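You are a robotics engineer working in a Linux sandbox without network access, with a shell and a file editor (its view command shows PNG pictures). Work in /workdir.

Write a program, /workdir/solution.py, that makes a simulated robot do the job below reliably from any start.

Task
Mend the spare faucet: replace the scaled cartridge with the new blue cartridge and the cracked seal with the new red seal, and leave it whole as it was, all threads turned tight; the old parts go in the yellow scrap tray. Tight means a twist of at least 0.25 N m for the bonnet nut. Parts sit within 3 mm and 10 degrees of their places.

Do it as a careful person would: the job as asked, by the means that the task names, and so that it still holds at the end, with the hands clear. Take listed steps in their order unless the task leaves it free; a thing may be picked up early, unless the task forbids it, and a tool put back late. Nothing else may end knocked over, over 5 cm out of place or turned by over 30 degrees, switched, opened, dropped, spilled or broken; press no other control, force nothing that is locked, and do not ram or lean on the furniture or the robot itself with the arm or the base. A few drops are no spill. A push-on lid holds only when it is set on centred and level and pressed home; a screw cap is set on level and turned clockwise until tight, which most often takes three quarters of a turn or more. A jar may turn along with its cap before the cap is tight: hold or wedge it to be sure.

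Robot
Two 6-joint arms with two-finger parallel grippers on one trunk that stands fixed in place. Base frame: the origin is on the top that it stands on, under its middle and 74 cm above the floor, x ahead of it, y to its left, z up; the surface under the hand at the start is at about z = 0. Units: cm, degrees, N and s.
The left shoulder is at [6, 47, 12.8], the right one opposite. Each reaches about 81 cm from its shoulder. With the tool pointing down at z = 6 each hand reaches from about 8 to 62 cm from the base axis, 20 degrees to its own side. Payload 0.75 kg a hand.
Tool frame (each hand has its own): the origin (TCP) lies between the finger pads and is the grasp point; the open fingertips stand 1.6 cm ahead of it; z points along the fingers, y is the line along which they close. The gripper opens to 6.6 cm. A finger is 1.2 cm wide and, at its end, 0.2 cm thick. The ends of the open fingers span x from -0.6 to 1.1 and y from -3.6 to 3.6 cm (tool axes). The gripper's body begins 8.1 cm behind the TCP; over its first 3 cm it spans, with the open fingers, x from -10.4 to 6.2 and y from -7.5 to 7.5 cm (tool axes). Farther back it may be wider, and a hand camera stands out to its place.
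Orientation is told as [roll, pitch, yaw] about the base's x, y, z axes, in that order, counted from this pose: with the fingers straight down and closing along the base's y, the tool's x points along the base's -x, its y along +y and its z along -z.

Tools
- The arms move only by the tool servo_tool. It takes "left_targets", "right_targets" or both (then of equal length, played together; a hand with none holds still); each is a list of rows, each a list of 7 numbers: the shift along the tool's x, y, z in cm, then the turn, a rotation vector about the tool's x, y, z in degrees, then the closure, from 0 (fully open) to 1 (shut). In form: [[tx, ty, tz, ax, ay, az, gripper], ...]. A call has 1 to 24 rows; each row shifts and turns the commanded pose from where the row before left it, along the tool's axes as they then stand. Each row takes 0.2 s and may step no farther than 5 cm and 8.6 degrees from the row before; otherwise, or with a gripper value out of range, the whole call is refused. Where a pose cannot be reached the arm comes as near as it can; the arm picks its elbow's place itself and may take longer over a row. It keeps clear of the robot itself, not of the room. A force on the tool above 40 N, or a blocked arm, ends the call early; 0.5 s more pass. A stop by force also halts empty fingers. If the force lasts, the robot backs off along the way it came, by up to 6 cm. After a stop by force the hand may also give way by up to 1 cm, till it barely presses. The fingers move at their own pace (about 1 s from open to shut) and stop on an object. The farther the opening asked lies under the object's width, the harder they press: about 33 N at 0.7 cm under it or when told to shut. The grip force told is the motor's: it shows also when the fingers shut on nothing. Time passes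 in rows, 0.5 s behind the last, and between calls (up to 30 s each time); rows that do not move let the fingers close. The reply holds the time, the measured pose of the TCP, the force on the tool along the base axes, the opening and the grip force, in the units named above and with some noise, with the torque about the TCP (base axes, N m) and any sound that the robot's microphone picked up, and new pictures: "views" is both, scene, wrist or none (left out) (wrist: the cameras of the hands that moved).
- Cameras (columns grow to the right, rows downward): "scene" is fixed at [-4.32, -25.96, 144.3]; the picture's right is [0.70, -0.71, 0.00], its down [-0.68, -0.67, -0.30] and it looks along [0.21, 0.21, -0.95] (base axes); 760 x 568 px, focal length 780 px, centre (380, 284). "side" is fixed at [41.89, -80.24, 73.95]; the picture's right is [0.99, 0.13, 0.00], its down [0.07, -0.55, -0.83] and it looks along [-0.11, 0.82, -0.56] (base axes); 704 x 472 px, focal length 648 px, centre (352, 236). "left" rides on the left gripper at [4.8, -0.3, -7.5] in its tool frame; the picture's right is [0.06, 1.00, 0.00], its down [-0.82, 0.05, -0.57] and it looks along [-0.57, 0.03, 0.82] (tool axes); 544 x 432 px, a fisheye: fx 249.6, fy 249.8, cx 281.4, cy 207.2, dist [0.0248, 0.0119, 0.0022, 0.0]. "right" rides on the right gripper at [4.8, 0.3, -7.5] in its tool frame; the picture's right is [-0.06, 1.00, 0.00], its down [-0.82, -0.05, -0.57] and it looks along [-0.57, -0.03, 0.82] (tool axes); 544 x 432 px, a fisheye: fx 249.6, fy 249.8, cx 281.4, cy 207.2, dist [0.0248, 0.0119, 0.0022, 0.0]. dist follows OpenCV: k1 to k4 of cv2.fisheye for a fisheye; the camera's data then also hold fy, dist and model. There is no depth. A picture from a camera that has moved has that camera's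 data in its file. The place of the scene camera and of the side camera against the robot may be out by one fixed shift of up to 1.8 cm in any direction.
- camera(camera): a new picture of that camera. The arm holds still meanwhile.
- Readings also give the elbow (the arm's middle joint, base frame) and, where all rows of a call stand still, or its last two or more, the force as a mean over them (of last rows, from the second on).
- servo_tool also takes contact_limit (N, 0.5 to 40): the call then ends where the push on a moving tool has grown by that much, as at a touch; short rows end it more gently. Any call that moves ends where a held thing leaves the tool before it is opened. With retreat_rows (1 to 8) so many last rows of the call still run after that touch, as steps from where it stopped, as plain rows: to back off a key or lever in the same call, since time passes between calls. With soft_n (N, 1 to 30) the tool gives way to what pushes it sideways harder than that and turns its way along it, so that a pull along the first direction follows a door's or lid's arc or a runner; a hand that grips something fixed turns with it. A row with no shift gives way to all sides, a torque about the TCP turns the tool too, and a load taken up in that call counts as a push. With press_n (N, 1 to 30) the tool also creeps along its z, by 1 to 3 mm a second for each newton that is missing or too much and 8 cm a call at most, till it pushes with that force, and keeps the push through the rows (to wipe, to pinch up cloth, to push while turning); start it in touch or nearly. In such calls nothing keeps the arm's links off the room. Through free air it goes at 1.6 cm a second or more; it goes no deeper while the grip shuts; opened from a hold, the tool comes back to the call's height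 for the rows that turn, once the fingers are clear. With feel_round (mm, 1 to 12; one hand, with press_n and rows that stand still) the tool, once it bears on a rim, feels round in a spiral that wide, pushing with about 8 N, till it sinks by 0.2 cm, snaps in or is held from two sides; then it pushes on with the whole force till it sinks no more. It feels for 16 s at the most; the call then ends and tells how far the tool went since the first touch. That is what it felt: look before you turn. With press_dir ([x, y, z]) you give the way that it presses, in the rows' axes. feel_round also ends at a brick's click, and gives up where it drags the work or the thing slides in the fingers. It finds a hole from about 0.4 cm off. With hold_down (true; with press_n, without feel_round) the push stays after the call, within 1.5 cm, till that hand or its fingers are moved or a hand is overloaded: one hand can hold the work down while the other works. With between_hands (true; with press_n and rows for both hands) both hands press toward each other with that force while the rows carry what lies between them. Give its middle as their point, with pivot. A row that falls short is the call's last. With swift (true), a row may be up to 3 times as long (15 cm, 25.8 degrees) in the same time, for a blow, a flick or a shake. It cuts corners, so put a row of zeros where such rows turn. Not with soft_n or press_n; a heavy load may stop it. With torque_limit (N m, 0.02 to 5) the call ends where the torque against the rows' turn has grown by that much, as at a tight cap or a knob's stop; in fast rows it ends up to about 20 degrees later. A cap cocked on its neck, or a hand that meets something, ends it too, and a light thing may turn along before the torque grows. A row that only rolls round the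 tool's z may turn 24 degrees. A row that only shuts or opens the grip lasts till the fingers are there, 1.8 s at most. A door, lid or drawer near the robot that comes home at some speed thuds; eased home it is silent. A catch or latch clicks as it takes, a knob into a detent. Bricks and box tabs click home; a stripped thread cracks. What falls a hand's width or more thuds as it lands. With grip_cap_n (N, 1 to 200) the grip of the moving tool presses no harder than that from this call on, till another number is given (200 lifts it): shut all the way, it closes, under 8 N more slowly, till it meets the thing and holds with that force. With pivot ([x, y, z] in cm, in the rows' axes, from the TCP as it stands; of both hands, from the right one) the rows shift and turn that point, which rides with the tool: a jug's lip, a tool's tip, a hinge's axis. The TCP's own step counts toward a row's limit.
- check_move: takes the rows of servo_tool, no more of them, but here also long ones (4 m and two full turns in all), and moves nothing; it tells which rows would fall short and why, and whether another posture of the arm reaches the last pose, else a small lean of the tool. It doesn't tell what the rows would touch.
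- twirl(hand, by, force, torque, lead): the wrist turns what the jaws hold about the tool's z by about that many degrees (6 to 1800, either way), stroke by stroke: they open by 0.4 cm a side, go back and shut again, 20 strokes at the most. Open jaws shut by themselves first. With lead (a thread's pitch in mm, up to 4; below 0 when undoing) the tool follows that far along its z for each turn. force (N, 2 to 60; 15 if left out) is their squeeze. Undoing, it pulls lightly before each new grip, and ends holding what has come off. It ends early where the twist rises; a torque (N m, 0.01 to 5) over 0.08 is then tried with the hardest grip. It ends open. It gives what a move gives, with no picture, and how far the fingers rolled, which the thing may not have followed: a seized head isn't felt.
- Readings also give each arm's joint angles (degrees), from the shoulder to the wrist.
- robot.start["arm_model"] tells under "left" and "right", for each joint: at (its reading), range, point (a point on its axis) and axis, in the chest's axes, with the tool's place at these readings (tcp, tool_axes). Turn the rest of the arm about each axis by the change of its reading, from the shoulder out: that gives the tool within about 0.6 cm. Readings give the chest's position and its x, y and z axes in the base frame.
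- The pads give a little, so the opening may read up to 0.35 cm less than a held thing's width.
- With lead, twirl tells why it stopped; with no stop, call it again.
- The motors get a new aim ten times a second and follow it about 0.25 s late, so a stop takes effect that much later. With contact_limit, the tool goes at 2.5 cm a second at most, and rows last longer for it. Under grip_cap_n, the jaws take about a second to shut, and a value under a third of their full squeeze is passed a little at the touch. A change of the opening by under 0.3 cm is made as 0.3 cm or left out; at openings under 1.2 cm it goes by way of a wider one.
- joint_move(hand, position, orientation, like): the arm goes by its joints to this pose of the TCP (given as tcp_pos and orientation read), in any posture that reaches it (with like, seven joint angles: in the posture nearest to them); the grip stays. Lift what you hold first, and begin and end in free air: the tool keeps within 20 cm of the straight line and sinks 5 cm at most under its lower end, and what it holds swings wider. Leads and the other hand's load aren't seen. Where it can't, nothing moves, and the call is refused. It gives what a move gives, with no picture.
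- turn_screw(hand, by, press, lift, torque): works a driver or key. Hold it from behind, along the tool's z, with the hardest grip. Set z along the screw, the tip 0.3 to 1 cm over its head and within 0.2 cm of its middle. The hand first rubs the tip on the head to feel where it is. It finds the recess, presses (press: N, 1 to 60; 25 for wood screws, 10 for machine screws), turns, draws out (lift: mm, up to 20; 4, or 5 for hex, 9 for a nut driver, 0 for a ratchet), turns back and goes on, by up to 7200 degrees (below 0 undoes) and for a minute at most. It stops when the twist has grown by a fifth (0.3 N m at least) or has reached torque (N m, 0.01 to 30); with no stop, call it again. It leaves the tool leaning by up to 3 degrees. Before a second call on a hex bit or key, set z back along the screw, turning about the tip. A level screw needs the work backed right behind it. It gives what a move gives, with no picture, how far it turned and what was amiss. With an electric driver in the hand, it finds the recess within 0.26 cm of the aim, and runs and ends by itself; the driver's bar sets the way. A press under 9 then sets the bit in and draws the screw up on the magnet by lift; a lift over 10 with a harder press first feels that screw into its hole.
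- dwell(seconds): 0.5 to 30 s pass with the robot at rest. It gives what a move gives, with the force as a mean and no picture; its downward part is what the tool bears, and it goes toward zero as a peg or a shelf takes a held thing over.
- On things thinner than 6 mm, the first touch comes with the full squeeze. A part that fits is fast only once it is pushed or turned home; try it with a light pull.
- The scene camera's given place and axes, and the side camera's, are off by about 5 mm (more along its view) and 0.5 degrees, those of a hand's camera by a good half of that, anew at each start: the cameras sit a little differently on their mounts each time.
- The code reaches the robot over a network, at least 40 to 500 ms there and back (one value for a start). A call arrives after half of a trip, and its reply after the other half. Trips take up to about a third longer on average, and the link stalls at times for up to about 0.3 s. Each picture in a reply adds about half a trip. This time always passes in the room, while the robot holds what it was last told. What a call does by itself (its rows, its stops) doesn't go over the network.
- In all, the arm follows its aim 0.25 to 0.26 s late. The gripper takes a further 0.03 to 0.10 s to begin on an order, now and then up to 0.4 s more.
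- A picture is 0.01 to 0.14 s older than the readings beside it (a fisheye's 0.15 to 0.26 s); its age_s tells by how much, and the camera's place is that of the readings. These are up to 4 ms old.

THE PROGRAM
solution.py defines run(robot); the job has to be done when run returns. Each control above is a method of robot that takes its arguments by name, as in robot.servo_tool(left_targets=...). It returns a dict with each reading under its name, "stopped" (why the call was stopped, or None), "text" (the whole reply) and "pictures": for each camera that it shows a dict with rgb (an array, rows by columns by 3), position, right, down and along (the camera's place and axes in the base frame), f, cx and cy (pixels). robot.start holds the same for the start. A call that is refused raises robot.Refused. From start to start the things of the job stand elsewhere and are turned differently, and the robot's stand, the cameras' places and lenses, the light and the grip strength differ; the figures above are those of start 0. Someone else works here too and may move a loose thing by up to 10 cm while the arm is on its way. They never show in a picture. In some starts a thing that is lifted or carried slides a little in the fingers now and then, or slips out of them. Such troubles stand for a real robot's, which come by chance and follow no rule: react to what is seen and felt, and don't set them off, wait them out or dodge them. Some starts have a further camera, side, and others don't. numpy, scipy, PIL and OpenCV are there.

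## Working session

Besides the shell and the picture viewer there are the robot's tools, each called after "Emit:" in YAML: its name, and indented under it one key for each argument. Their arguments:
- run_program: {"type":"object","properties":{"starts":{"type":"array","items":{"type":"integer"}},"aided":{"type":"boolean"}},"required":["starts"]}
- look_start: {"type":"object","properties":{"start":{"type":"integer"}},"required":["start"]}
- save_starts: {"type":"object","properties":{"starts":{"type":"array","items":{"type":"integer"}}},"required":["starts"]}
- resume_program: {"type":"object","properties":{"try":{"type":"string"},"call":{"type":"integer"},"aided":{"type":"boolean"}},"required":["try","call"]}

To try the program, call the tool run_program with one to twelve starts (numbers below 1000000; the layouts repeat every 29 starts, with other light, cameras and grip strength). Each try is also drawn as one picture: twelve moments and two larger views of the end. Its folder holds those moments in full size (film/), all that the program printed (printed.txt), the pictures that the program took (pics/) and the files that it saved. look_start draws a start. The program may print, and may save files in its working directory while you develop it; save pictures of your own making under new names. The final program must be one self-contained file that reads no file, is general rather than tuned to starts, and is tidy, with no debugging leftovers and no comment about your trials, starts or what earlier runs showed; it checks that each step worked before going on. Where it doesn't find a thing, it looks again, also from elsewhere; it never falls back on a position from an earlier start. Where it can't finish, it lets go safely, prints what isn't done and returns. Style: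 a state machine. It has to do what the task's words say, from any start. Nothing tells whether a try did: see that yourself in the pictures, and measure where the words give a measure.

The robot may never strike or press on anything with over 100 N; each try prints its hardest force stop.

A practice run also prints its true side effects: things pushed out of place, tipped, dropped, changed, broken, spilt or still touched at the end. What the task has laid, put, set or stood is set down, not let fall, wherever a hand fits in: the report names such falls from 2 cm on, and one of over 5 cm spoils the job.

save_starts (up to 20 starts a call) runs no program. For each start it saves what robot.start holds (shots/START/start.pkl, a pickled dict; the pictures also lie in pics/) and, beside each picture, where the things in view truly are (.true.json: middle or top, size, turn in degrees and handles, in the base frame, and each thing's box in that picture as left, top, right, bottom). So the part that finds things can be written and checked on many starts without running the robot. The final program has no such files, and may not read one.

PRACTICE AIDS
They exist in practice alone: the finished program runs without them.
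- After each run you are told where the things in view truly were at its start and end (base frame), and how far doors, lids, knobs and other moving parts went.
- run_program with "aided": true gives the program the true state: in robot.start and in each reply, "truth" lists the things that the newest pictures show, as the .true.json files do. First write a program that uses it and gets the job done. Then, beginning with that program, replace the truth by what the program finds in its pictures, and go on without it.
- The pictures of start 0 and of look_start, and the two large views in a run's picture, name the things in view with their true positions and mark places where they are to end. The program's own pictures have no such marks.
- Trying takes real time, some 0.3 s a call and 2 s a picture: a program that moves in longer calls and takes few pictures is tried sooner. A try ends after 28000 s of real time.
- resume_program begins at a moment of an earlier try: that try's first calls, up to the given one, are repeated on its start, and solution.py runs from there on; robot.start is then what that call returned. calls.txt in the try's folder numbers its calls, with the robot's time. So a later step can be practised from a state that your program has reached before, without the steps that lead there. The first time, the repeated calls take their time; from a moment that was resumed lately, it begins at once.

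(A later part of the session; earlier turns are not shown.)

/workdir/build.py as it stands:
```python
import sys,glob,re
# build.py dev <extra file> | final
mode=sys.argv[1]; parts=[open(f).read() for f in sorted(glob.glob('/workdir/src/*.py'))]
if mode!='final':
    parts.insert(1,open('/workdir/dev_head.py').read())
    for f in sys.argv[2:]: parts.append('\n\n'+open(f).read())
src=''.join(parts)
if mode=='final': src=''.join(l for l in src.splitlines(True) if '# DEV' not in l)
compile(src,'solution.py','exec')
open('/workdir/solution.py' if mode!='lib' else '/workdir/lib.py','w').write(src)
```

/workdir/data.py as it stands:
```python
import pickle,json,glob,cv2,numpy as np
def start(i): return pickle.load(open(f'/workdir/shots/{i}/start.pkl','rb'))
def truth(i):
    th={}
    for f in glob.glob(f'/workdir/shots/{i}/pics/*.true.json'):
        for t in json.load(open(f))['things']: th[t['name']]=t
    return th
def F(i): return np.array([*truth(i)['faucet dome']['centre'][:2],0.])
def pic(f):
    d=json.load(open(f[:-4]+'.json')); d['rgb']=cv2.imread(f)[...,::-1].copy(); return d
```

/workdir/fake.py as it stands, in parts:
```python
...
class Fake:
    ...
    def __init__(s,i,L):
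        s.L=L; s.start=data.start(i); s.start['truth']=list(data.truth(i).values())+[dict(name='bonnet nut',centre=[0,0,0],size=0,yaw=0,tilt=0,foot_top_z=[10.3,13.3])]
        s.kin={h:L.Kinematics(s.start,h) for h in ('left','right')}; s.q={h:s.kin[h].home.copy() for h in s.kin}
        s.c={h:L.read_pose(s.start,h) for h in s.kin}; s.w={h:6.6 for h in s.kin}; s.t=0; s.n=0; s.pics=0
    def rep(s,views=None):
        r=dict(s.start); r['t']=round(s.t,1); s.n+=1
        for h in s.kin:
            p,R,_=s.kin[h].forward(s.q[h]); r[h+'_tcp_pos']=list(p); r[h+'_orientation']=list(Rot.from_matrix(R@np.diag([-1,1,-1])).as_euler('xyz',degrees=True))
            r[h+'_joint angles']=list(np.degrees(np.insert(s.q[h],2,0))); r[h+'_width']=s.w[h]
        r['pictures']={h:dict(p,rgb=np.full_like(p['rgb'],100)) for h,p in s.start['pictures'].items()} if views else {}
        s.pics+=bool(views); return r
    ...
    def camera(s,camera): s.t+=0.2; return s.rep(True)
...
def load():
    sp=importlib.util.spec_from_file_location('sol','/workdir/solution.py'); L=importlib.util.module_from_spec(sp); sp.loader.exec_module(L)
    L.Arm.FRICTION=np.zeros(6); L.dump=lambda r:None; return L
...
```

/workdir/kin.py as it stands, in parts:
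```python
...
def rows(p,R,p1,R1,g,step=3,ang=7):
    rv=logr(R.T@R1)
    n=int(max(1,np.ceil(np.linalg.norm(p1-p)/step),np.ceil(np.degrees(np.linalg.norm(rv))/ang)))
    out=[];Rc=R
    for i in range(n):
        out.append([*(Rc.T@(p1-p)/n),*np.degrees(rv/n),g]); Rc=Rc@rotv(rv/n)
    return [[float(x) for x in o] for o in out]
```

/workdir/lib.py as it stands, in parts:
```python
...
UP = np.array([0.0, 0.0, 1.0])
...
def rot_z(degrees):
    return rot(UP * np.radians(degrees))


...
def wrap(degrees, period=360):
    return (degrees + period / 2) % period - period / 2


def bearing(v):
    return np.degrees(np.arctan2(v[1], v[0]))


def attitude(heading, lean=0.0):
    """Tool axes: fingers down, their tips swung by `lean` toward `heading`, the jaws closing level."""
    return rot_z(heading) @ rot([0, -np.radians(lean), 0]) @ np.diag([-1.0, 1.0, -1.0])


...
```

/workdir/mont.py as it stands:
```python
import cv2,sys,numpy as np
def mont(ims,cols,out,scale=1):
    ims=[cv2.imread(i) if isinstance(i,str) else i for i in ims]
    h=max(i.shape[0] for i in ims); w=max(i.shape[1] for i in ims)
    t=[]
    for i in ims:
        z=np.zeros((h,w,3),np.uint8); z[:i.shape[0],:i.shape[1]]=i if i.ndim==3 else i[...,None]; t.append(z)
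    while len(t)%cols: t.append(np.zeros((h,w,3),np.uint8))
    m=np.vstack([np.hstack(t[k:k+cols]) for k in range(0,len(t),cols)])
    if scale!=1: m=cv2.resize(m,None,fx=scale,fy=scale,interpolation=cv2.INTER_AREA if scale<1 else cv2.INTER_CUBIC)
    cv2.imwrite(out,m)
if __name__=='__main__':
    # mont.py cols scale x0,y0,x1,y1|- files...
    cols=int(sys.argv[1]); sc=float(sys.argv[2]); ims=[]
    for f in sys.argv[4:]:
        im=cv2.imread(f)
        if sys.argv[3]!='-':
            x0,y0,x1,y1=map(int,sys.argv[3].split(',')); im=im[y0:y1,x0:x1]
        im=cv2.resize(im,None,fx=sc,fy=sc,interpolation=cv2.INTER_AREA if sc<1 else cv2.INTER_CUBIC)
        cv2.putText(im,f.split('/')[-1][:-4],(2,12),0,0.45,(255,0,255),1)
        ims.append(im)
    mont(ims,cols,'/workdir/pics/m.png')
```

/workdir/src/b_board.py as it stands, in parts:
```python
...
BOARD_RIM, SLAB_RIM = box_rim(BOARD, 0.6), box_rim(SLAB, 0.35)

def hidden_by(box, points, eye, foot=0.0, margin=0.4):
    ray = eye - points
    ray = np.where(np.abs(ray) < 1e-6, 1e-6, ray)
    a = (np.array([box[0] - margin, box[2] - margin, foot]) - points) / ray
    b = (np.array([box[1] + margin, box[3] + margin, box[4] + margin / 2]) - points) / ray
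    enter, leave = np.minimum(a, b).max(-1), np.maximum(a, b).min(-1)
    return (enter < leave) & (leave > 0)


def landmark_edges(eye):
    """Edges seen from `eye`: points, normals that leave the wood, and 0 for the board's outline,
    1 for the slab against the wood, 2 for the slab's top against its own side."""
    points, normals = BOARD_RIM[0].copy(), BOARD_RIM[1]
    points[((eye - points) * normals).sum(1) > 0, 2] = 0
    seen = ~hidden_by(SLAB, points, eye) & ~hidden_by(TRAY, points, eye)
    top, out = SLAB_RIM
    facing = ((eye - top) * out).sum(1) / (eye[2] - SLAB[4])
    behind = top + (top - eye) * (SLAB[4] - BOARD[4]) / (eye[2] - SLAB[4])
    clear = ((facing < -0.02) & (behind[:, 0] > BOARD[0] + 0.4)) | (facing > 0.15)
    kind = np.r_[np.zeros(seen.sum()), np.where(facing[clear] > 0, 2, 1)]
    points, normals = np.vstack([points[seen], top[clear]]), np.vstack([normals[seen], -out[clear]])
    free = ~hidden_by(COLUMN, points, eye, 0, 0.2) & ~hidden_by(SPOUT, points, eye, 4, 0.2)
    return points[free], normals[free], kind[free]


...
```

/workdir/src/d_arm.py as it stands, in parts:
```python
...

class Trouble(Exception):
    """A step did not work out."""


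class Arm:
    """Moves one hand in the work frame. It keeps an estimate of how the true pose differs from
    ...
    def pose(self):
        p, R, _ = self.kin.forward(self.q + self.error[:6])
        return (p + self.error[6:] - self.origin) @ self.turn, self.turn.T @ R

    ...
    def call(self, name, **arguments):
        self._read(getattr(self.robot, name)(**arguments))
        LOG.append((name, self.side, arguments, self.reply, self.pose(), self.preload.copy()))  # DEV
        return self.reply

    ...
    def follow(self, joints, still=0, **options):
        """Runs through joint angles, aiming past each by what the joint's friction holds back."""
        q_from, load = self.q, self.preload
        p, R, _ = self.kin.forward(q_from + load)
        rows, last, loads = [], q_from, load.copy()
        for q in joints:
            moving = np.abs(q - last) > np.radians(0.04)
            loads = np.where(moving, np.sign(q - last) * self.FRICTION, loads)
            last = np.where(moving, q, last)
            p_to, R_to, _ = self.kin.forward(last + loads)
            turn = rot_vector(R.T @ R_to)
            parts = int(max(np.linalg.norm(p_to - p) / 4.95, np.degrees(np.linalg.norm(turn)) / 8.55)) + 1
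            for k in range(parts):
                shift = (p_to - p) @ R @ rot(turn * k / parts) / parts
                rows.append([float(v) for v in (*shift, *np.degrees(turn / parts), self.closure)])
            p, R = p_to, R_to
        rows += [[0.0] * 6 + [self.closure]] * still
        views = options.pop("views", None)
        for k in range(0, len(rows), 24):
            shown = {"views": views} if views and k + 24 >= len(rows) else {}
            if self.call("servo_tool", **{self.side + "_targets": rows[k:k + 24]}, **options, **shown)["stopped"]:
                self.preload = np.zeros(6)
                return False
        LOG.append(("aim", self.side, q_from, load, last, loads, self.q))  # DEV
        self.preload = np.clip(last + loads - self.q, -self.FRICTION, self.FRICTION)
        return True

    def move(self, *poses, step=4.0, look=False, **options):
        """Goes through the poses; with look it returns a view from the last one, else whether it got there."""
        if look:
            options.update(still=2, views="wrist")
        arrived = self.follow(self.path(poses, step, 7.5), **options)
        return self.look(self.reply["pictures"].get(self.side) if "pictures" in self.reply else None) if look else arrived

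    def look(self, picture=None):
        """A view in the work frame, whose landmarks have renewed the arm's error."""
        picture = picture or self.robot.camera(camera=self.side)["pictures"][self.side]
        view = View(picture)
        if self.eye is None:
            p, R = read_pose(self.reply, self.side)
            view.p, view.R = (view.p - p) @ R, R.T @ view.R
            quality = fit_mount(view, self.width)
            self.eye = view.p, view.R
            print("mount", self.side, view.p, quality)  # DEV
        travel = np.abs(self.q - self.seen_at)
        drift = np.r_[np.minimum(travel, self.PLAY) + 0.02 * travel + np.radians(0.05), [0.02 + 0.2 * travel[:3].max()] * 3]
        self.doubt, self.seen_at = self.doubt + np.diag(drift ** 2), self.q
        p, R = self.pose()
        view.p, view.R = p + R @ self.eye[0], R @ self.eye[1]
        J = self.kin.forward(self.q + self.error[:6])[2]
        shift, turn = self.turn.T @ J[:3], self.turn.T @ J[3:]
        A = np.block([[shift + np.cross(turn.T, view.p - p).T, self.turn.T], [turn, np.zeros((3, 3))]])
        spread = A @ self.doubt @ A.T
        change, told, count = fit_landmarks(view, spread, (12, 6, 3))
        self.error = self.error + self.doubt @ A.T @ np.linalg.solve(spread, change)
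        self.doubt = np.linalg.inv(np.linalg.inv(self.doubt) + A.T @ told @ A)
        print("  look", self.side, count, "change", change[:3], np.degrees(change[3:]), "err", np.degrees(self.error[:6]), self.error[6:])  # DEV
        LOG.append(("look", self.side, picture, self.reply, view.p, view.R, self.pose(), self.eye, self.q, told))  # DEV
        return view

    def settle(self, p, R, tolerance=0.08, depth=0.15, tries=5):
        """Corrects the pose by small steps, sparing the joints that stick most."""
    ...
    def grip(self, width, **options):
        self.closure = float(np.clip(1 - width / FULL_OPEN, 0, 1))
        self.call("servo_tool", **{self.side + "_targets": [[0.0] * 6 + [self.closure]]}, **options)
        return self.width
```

View /workdir/pics/m.png

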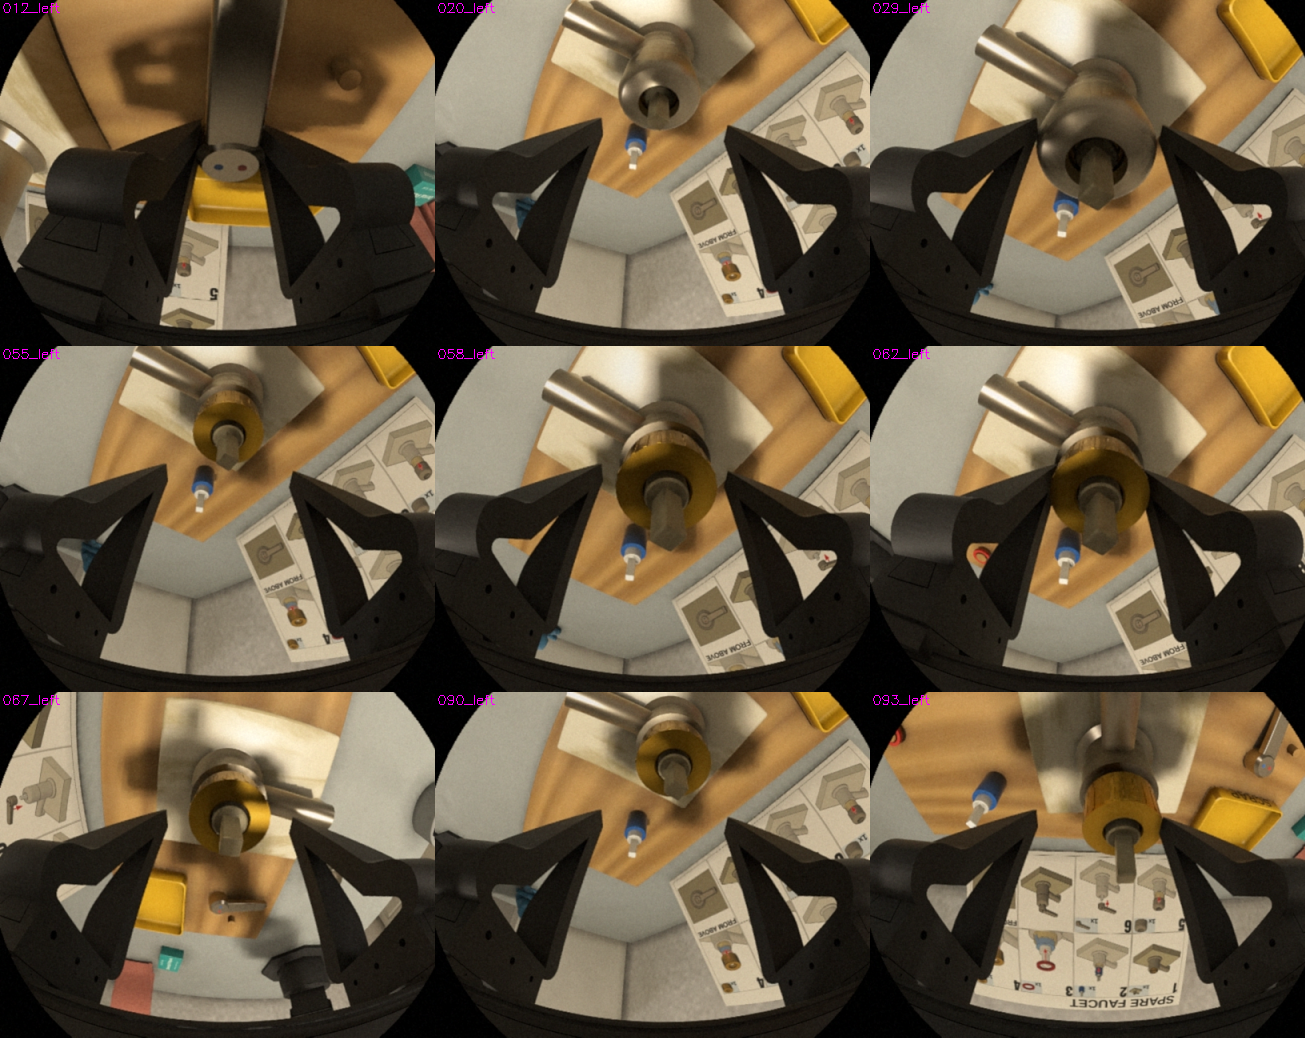

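```bash
cd /workdir && python3 - <<'E'
import cv2,numpy as np,json,glob,data
# pick side/scene views with the largest leaflet box
best=[]
for f in glob.glob('shots/*/pics/*.true.json'):
    for t in json.load(open(f))['things']:
        if 'leaflet' in t['name']:
            b=t.get('box') or t.get('box_px') 
            if b is None: print(t); raise SystemExit
            best.append(((b[2]-b[0])*(b[3]-b[1]),f,b))
best.sort(reverse=True); print(best[:8])
E
cat runs/005_start3/calls.txt | sed -n 60,75p | cut -c1-200
```

```text
[(124124, 'shots/27/pics/000_scene.true.json', [0, 0, 403, 308]), (104676, 'shots/3/pics/000_scene.true.json', [8, 202, 294, 568]), (99264, 'shots/19/pics/000_scene.true.json', [0, 286, 352, 568]), (94830, 'shots/18/pics/000_scene.true.json', [0, 0, 327, 290]), (94605, 'shots/24/pics/000_scene.true.json', [38, 303, 395, 568]), (93015, 'shots/10/pics/000_scene.true.json', [26, 303, 377, 568]), (91568, 'shots/21/pics/000_scene.true.json', [363, 332, 751, 568]), (85432, 'shots/22/pics/000_scene.true.json', [354, 0, 716, 236])]
60 208.2 s servo_tool
61 209.3 s servo_tool
62 211.2 s servo_tool
63 214.1 s servo_tool
64 215.5 s servo_tool
65 217.7 s servo_tool
66 219.6 s servo_tool
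67 220.6 s servo_tool
68 222.1 s servo_tool
69 224.8 s servo_tool
70 226.4 s servo_tool
71 228.2 s servo_tool
72 231.1 s servo_tool
73 233.6 s servo_tool
74 237.6 s servo_tool
```

```bash
cd /workdir && python3 - <<'E'
import cv2
im=cv2.imread('shots/27/pics/000_scene.png')[0:320,0:420]
cv2.imwrite('pics/m.png',cv2.resize(im,None,fx=2.5,fy=2.5,interpolation=cv2.INTER_CUBIC))
E
```

```text
(no output)
```

View /workdir/pics/m.png

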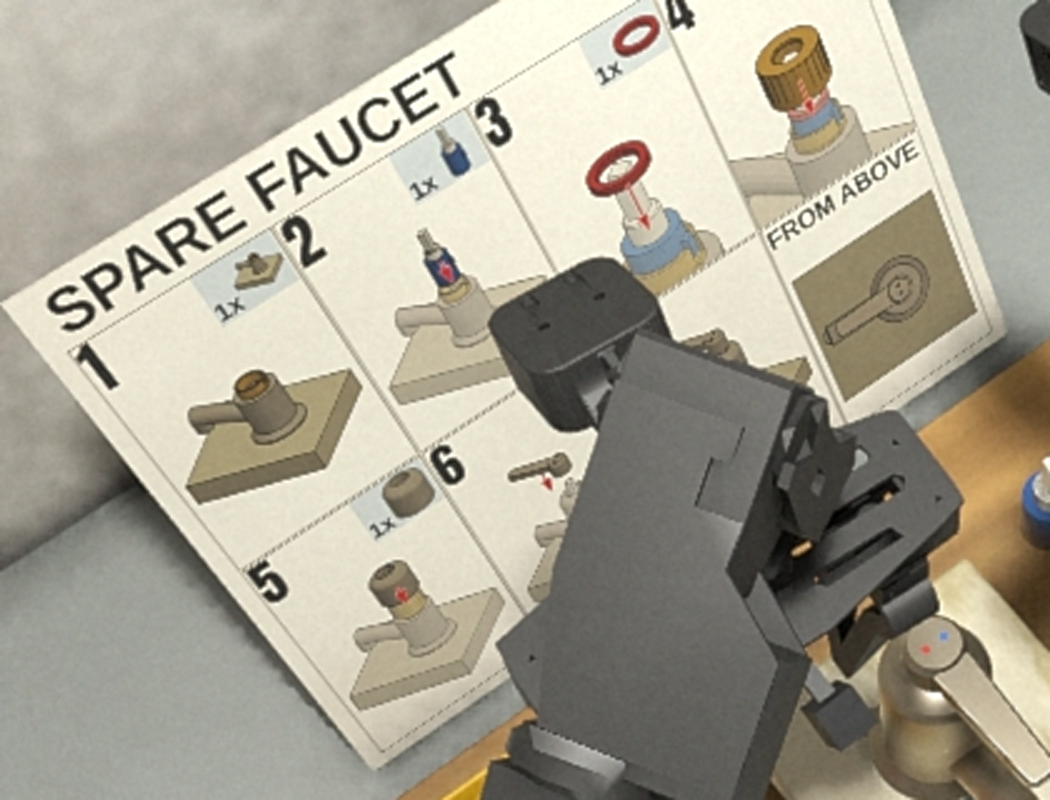

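```bash
cd /workdir && nproc && python3 - <<'E'
import data,numpy as np
for i in range(29):
    t=data.truth(i); F=data.F(i); c=t['new blue cartridge']
    print(i,F[:2],np.round(np.array(c['centre'])-F,1),c['yaw'],c['tilt'],'side' in data.start(i)['pictures'])
print(data.truth(3)['new blue cartridge']); print(data.truth(3)['spare faucet body']); print(data.start(3)['arm_model']['left']['range'])
E
grep -a "   T " runs/005_start3/printed.txt | tail -8
```

```text
2
0 [34.5 10. ] [ -9.5 -34.6   3.8] 138.0 0 True
1 [29.5  0. ] [  8.  -10.9   4.7] 28.0 0 True
2 [34.5 -5. ] [  2.2 -15.5   4.7] -109.0 0 True
3 [34.5  5. ] [  5.  -12.1   4.7] -151.0 0 True
4 [34.5  5. ] [-16.9 -23.    1.4] 84.0 90 True
5 [34.5  0. ] [  7.2 -16.8   4.7] -55.0 0 True
6 [29.5 10. ] [ -7.7 -14.6   4.7] -80.0 0 True
7 [34.5  5. ] [ -5.1 -13.2   4.7] -144.0 0 True
8 [29.5  0. ] [-17.8 -18.7   1.6] -90.0 90 True
9 [29.5  0. ] [ -9.2 -13.7   4.7] 95.0 0 True
10 [29.5  0. ] [  0.3 -16.7   4.7] 99.0 0 True
11 [29.5  0. ] [  4.6 -15.8   4.7] 82.0 0 True
12 [29.5 10. ] [-10.  -33.6   3.8] 25.0 0 True
13 [34.5 -5. ] [-19.8 -18.7   3.8] 158.0 0 True
14 [34.5  5. ] [ -9.1 -14.3   4.7] -29.0 0 True
15 [34.5 10. ] [ -3.7 -11.7   4.7] 66.0 0 True
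16 [29.5  0. ] [-13.6 -17.3   3.8] -18.0 0 True
17 [29.5  0. ] [  0.5 -25.1   4.7] 95.0 0 True
18 [34.5  0. ] [-17.  -23.2   1.6] -91.0 90 True
19 [29.5  0. ] [  5.6 -12.1   4.7] 123.0 0 True
20 [29.5  0. ] [ -1.6 -12.2   4.7] -26.0 0 True
21 [34.5 -5. ] [  2.3 -36.1   3.8] 76.0 0 True
22 [29.5  0. ] [ -7.1 -11.3   4.7] 150.0 0 True
23 [ 34.5 -10. ] [-11.2 -17.9   4.7] -116.0 0 True
24 [29.5  0. ] [  3.3 -17.9   4.7] 136.0 0 True
25 [34.5  5. ] [  4.7 -22.6   4.7] -70.0 0 True
26 [29.5  0. ] [-21.  -22.9   3.8] -62.0 0 True
27 [29.5  0. ] [  6.6 -13.    4.7] 170.0 0 True
28 [29.5  0. ] [  5.3 -25.5   4.7] 83.0 0 True
{'name': 'new blue cartridge', 'centre': [39.5, -7.1, 4.7], 'size': [3.0, 3.3, 7.5], 'yaw': -151.0, 'tilt': 0, 'foot_top_z': [0.9, 8.4], 'box': [110, 131, 142, 162]}
{'name': 'spare faucet body', 'centre': [33.0, 5.0, 6.1], 'size': [15.0, 17.0, 10.4], 'yaw': -90.0, 'tilt': 0, 'foot_top_z': [0.9, 11.3], 'box': [122, 36, 248, 162]}
[[-175.0, 175.0], [-104.0, 70.0], [0.0, 0.0], [2.0, 178.0], [-175.0, 175.0], [-105.0, 126.0], [-175.0, 175.0]]
     T cracked seal [ 0.1  1.6 12.5] [2.9, 2.9, 0.4] -87.0 0 [12.3, 12.7]
     T new blue cartridge [  5.  -12.1   4.7] [3.0, 3.3, 7.5] -151.0 0 [0.9, 8.4]
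     T new red seal [ -4.  -24.    1.9] [2.9, 2.9, 0.4] 90.0 0 [1.7, 2.1]
     T bonnet nut [ 0.1  1.6 11.7] [4.4, 4.4, 2.7] 81.0 0 [10.3, 13.1]
     T faucet dome [-16.4  10.5   2.1] [5.2, 5.2, 4.2] -81.0 0 [0.0, 4.2]
     T spare faucet lever [-5.2 18.2  1.7] [3.0, 9.3, 2.4] -91.0 11 [-0.4, 3.7]
     T scaled cartridge [ 0.3  1.6 12.3] [3.0, 3.3, 7.5] -85.0 0 [8.5, 16.0]
     T cracked seal [ 0.1  1.6 12.5] [2.9, 2.9, 0.4] -87.0 0 [12.3, 12.7]
```

```bash
cd /workdir && python3 - <<'E'
import pickle,numpy as np
np.set_printoptions(precision=1,suppress=True,linewidth=200)
st,L=pickle.load(open('runs/005_start17/log.pkl','rb'))
on=False
for e in L:
    if e[0]=='note':
        print('NOTE',e[1]) if 'dome' in e[1] else None
        on=e[1] in('dome lifted','dome down')
    elif on and e[0]=='servo_tool':
        r=e[3]; print(r['t'],len(e[2]['left_targets']),r['left_tcp_pos'],r['left_wrist_force'],r['left_joint angles'],r['left_elbow'],r['stopped']); 
        if r['stopped']: print([l for l in r['text'].split('\n') if not l.startswith(('left_','right_','chest'))])
E
ls runs/005_start17/film
```

```text
NOTE over dome
NOTE at dome
NOTE dome gripped
NOTE dome tugged
NOTE dome twirled
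NOTE regrip dome
NOTE dome gripped
NOTE dome lifted
92.3 12 [16.29, 9.77, 20.19] [2.6, -9.8, 2.1] [76.5, -3.0, 0.0, 99.7, -4.1, 70.5, 13.9] [7.0, 42.8, 43.1] None
93.2 3 [16.25, 9.93, 19.93] [2.8, -10.3, 2.8] [76.5, -3.3, 0.0, 100.5, -4.1, 69.9, 14.0] [7.0, 42.92, 43.09] None
93.9 3 [16.25, 9.94, 19.92] [2.9, -10.6, 3.1] [76.5, -3.4, 0.0, 100.5, -4.1, 69.9, 14.0] [7.0, 42.92, 43.09] None
94.7 3 [16.25, 9.95, 19.92] [2.0, -9.7, 1.9] [76.5, -3.4, 0.0, 100.6, -4.1, 69.9, 14.0] [7.0, 42.92, 43.09] None
95.5 3 [16.25, 9.96, 19.92] [2.1, -10.0, 2.0] [76.5, -3.4, 0.0, 100.6, -4.1, 69.9, 14.0] [7.01, 43.0, 43.11] None
96.3 3 [16.24, 9.97, 19.92] [1.6, -9.4, 2.3] [76.5, -3.4, 0.0, 100.6, -4.1, 69.9, 14.0] [7.01, 43.0, 43.11] None
97.1 24 [16.24, 9.98, 19.91] [2.6, -8.6, 1.9] [76.5, -3.4, 0.0, 100.6, -4.1, 69.9, 14.0] [7.01, 43.0, 43.11] None
97.9 1 [16.25, 10.02, 19.93] [1.8, -7.5, 2.1] [76.5, -3.5, 0.0, 100.7, -4.1, 69.9, 14.0] [7.01, 43.0, 43.11] None
NOTE dome down
99.7 1 [16.3, 10.04, 19.93] [0.8, -3.2, 1.8] [76.6, -3.5, 0.0, 100.7, -4.3, 69.9, 14.1] [7.01, 43.0, 43.11] None
100.5 6 [16.26, 9.97, 19.6] [2.3, -7.9, 3.7] [76.6, -3.5, 0.0, 101.4, -4.4, 68.9, 14.3] [7.01, 43.0, 43.11] None
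NOTE dome parked
00_0s.png
01_12s.png
02_18s.png
03_28s.png
04_74s.png
05_81s.png
06_93s.png
07_100s.png
08_112s.png
09_160s.png
10_169s.png
11_187s.png
```

```bash
cd /workdir && python3 - <<'E'
import pickle,numpy as np
st,L=pickle.load(open('runs/005_start17/log.pkl','rb'))
for e in L:
    if e[0]=='servo_tool' and e[3]['t'] in (92.3,97.1):
        r=e[3]; print([l for l in r['text'].split('\n') if not l.startswith(('left_','right_','chest'))], [k for k in r])
E
python3 mont.py 2 0.7 - runs/005_start17/film/06_93s.png runs/005_start17/film/07_100s.png
```

```text
['t: 92.3', "left hand out of reach, approached as far as the arm can: row 6 (row 6: the arm would meet the robot's body; short by 3.0 cm and 0.0 degrees)", "left joints allow a turn about the tool's z of: [180.0, -160.0]"] ['stopped', 'text', 't', 'left_tcp_pos', 'left_orientation', 'left_wrist_force', 'left_ft_torque', 'left_width', 'left_grip_force', 'left_joint angles', 'left_elbow', 'left hand out of reach, approached as far as the arm can', 'right_tcp_pos', 'right_orientation', 'right_wrist_force', 'right_ft_torque', 'right_width', 'right_grip_force', 'right_joint angles', 'right_elbow', "left joints allow a turn about the tool's z of", 'chest position', 'chest axes', 'truth', 'pictures']
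['t: 97.1', "left hand out of reach, approached as far as the arm can: row 1 (row 1: the arm would meet the robot's body; short by 0.7 cm and 0.0 degrees)", "left joints allow a turn about the tool's z of: [0.0, -160.0]"] ['stopped', 'text', 't', 'left_tcp_pos', 'left_orientation', 'left_wrist_force', 'left_ft_torque', 'left_width', 'left_grip_force', 'left_joint angles', 'left_elbow', 'left hand out of reach, approached as far as the arm can', 'right_tcp_pos', 'right_orientation', 'right_wrist_force', 'right_ft_torque', 'right_width', 'right_grip_force', 'right_joint angles', 'right_elbow', "left joints allow a turn about the tool's z of", 'chest position', 'chest axes', 'truth', 'pictures']
```

View /workdir/pics/m.png

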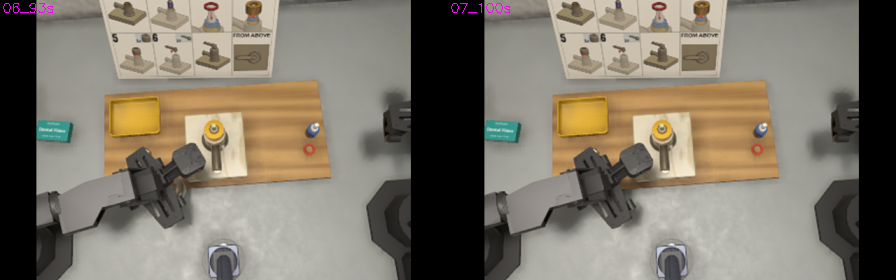

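```bash
cd /workdir
python3 - <<'E'
import re
s=open('/workdir/src/d_arm.py').read()
s=s.replace('''            if self.call("servo_tool", **{self.side + "_targets": rows[k:k + 24]}, **options, **shown)["stopped"]:
''','''            reply = self.call("servo_tool", **{self.side + "_targets": rows[k:k + 24]}, **options, **shown)
            if reply["stopped"] or "out of reach" in reply["text"]:
''')
open('/workdir/src/d_arm.py','w').write(s)
s=open('/workdir/src/b_board.py').read()
s=s.replace('''    top, out = SLAB_RIM
''','''    top, out = SLAB_RIM[0] @ rot_z(BODY[2]).T + [BODY[0], BODY[1], 0], SLAB_RIM[1] @ rot_z(BODY[2]).T
''').replace('''def hidden_by(''','''BODY = np.zeros(3)


def hidden_by(''')
open('/workdir/src/b_board.py','w').write(s)
E
cat > dev_head.py <<'E'
import pickle, time, traceback, sys, os, builtins  # DEV
LOG = []  # DEV
np.set_printoptions(precision=2, suppress=True, linewidth=220)  # DEV
DBG = []  # DEV
def dbg(*a):  # DEV
    if not DBG: DBG.append(open("dbg.txt", "w") if "runs" in os.getcwd() else sys.stdout)  # DEV
    builtins.print(*a, file=DBG[0], flush=True)  # DEV
def extra(r):  # DEV
    return [l for l in r["text"].split("\n") if ("out of reach" in l or not l.startswith(("left_", "right_", "chest", "t:", "left joints", "right joints")))]  # DEV
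def note(tag, arm):  # DEV
    p, R = arm.pose(); r = arm.reply; s = arm.side  # DEV
    dbg("==", tag, "t", r["t"], "#%d" % NCALL[0], s, p, "z", R[:, 2], "w", arm.width, r[s + "_grip_force"], "F", r[s + "_wrist_force"], r[s + "_ft_torque"], "q", np.degrees(arm.q).round())  # DEV
    LOG.append(("note", tag))  # DEV
NCALL = [0]  # DEV
T0 = time.time()  # DEV
def dump(robot):  # DEV
    pickle.dump((robot.start, LOG), open("log.pkl", "wb"))  # DEV
E
sed -i 's/print(/dbg(/' src/d_arm.py
python3 - <<'E'
s=open('/workdir/src/d_arm.py').read()
s=s.replace('''        LOG.append((name, self.side, arguments, self.reply, self.pose(), self.preload.copy()))  # DEV
''','''        LOG.append((name, self.side, arguments, self.reply, self.pose(), self.preload.copy())); NCALL[0] += 1  # DEV
        if extra(self.reply): dbg("   TEXT", extra(self.reply))  # DEV
''')
s=s.replace('''        picture = picture or self.robot.camera(camera=self.side)["pictures"][self.side]
''','''        if picture is None:
            shot = self.robot.camera(camera=self.side)
            picture = shot["pictures"][self.side]
            self.reply = dict(self.reply, truth=shot.get("truth")); NCALL[0] += 1  # DEV
        HOOK[0](self.reply)  # DEV
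''')
s=s.replace('''class Trouble(''','''HOOK = [lambda r: None]  # DEV


class Trouble(''')
open('/workdir/src/d_arm.py','w').write(s)
E
cat > exp2.py <<'E'
TRUE = {}
V = lambda *v: np.array(v, float)

def run(robot):
    try:
        explore(robot)
    except Exception:
        traceback.print_exc(file=sys.stdout)
    dump(robot)

def explore(robot):
    F = np.array([*[t for t in robot.start["truth"] if t["name"] == "faucet dome"][0]["centre"][:2], 0.0])
    def hook(r):
        for t in r.get("truth") or []:
            if "centre" in t: TRUE[t["name"]] = dict(t, c=np.array(t["centre"]) - F, t=r["t"])
        b = TRUE["spare faucet body"]; yaw = wrap(b["yaw"] + 90)
        BODY[:] = *(b["c"] + rot_z(yaw) @ V(1.5, 0, 0))[:2], yaw
    HOOK[0] = hook
    def T(*names):
        for n, t in TRUE.items():
            if any(k in n for k in names): dbg("     T", n, t["c"], t["yaw"], t["tilt"], t["foot_top_z"], "@", t["t"])
    def AX(z): return V(BODY[0], BODY[1], z)
    arms = {s: Arm(robot, s, F, np.eye(3)) for s in ("left", "right")}
    a, b = arms["left"], arms["right"]
    a.look(robot.start["pictures"][a.side])
    b.move((V(22, -40, 28) - F, attitude(0)))
    def reach(p, R, tag, *names):
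        a.move((p, R), look=True, step=3); a.settle(p, R, tries=4); note(tag, a); T(*names)
    def park(p, R, tag, over, width=6.6):
        a.move((V(*a.pose()[0][:2], over), a.pose()[1]), (V(p[0], p[1], over), R), (p + 2 * UP, R), look=True); a.settle(p + 2 * UP, R, 0.2, 0.2)
        ok = a.move((p - 0.05 * UP, R), step=0.7); note(tag + " down", a)
        if a.pose()[0][2] > p[2] + 1: raise Trouble("not down")
        a.grip(width)
        a.move((p - 5 * R[:, 2], R), look=True); note(tag + " parked", a); T(tag)
    R = attitude(0, 20); G = V(0, 0, 16.1)
    reach(G - 4 * R[:, 2], R, "over lever")
    reach(G, R, "at lever")
    a.grip(0)
    a.move((G + 3.0 * UP, R), step=0.7, look=True); note("lever pulled", a); T("lever", "body")
    park(V(-2, 14, 2.8), R, "lever", 19)
    head = bearing(-a.shoulder); Rl = attitude(head, 15); Rv = attitude(head)
    a.move((V(*a.pose()[0][:2], 19), Rl)); reach(AX(18.5), Rl, "over dome")
    reach(AX(13.4), Rl, "at dome"); a.grip(0); note("dome gripped", a)
    a.move((AX(20.0), Rl), step=0.7, look=True); note("dome lifted", a); T("dome", "body")
    park(V(-4, 33.5, 3.85), attitude(-25, 15), "dome", 20)
    a.move((V(*a.pose()[0][:2], 19), Rl)); reach(AX(18.5), Rl, "over nut", "nut", "body")
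    a.move((AX(15), attitude(head, 5))); reach(AX(12.6), Rv, "at nut")
    def roll(to, rate=24, **options):
        d = np.degrees(a.q[5]) - to; n = int(np.ceil(abs(d) / rate))
        a.call("servo_tool", left_targets=[[0, 0, 0, 0, 0, float(d / n), a.closure]] * n + [[0] * 6 + [a.closure]], **options)
        if "views" in options: a.look(a.reply["pictures"]["left"])
    last = 0
    for k in range(5):
        roll(-150, views="wrist"); note("rolled back", a)
        z = TRUE["bonnet nut"]["foot_top_z"][1] - 0.4
        a.settle(AX(z), attitude(bearing(-a.pose()[1][:, 0])), tries=3)
        a.grip(0); note("nut gripped", a)
        for to in (-50, 50, 150):
            roll(to, 20, views="wrist"); note("nut turned", a); T("nut", "body", "scaled")
        a.grip(6.6)
    roll(0, views="wrist"); T("nut")
    z = TRUE["bonnet nut"]["foot_top_z"][1] - 0.3
    reach(AX(z), Rl, "regrip nut"); a.grip(0); note("nut gripped", a)
    a.move((AX(z + 1.2), Rl), step=0.3, look=True); note("nut tugged", a); T("nut", "body")
    if a.reply["left_wrist_force"][2] < -18: raise Trouble("nut holds")
    a.move((AX(20), Rl), step=0.7, look=True); note("nut lifted", a); T("nut", "body", "cracked", "scaled")
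    park(V(-14.5, 21, 2.7), attitude(-40, 15), "nut", 20)
    a.move((V(*a.pose()[0][:2], 19), Rl)); reach(AX(18), Rl, "over seal", "cracked", "scaled")
    reach(AX(13.8), Rl, "at seal"); a.grip(3.6); a.look(); a.grip(0); note("seal gripped", a); a.look(); T("cracked")
    a.move((AX(19), Rl), step=0.7, look=True); note("seal lifted", a); T("cracked", "scaled", "body")
    park(V(8, 17.5, 2.9), attitude(-30, 15), "cracked", 19, 3.8)
    a.grip(6.6)
    Rc = attitude(-90, 25)
    a.move((V(*a.pose()[0][:2], 19), Rc)); reach(AX(18.5), Rc, "over cartridge")
    reach(AX(15.5), Rc, "at cartridge"); a.grip(0); note("cartridge gripped", a); a.look()
    a.move((AX(16.7), Rc), step=0.3, look=True); note("cartridge tugged", a); T("scaled", "body")
    a.move((AX(20), Rc), step=0.7, look=True); note("cartridge lifted", a); T("scaled", "body")
    a.move((AX(22), Rc), look=True); T("scaled")
    park(V(8, 23, 1.3 + 7.05), Rc, "scaled", 22)
    a.move((V(*a.pose()[0][:2], 17), Rc))
    for p, R in ((AX(16), Rc), (AX(14), attitude(0, 20)), (AX(14) + V(1.5, -2, 0), Rv)):
        a.move((p, R), look=True); note("view", a)
    T("body", "scaled", "cracked", "nut", "dome", "lever")
E
python3 - <<'E'
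s=open('/workdir/fake.py').read()
s=s.replace("+[dict(name='bonnet nut',centre=[0,0,0],size=0,yaw=0,tilt=0,foot_top_z=[10.3,13.3])]","+[dict(name='bonnet nut',centre=[0,0,0],size=0,yaw=0,tilt=0,foot_top_z=[10.3,13.0])]")
s=s.replace("r['t']=round(s.t,1);","r['t']=round(s.t,1); r['text']=''; r['stopped']=None;")
open('/workdir/fake.py','w').write(s)
E
python3 build.py dev exp2.py && python3 fake.py 1 5 | grep -v "^  \|^==" | head -20
```

```text
mount left [ 4.76 -0.09 -7.54] 0.8790617481438787
@@ 1 t 153.19999999999996 calls 90 pics 56
mount left [ 4.99 -0.34 -7.66] 0.9267962677359907
Traceback (most recent call last):
sol.Trouble: the left hand does not reach [ 1.5 -2.  14. ]
@@ 5 t 149.79999999999995 calls 89 pics 55
```

```bash
cd /workdir && python3 - <<'E'
s=open('exp2.py').read()
s=s.replace("(AX(14) + V(1.5, -2, 0), Rv)","(AX(14), Rv)")
s=s.replace('reach(AX(13.8), Rl, "at seal")','reach(AX(13.75 + 0.15 * (START % 3)), Rl, "at seal")')
open('exp2.py','w').write(s)
s=open('dev_head.py').read()
s+='START = int(os.getcwd().split("start")[-1]) if "runs" in os.getcwd() else 0  # DEV\n'
open('dev_head.py','w').write(s)
E
python3 build.py dev exp2.py && python3 fake.py 5 | grep -v "^  \|^==" | head
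```

```text
mount left [ 4.99 -0.34 -7.66] 0.9267962677359907
@@ 5 t 152.59999999999997 calls 90 pics 56
```

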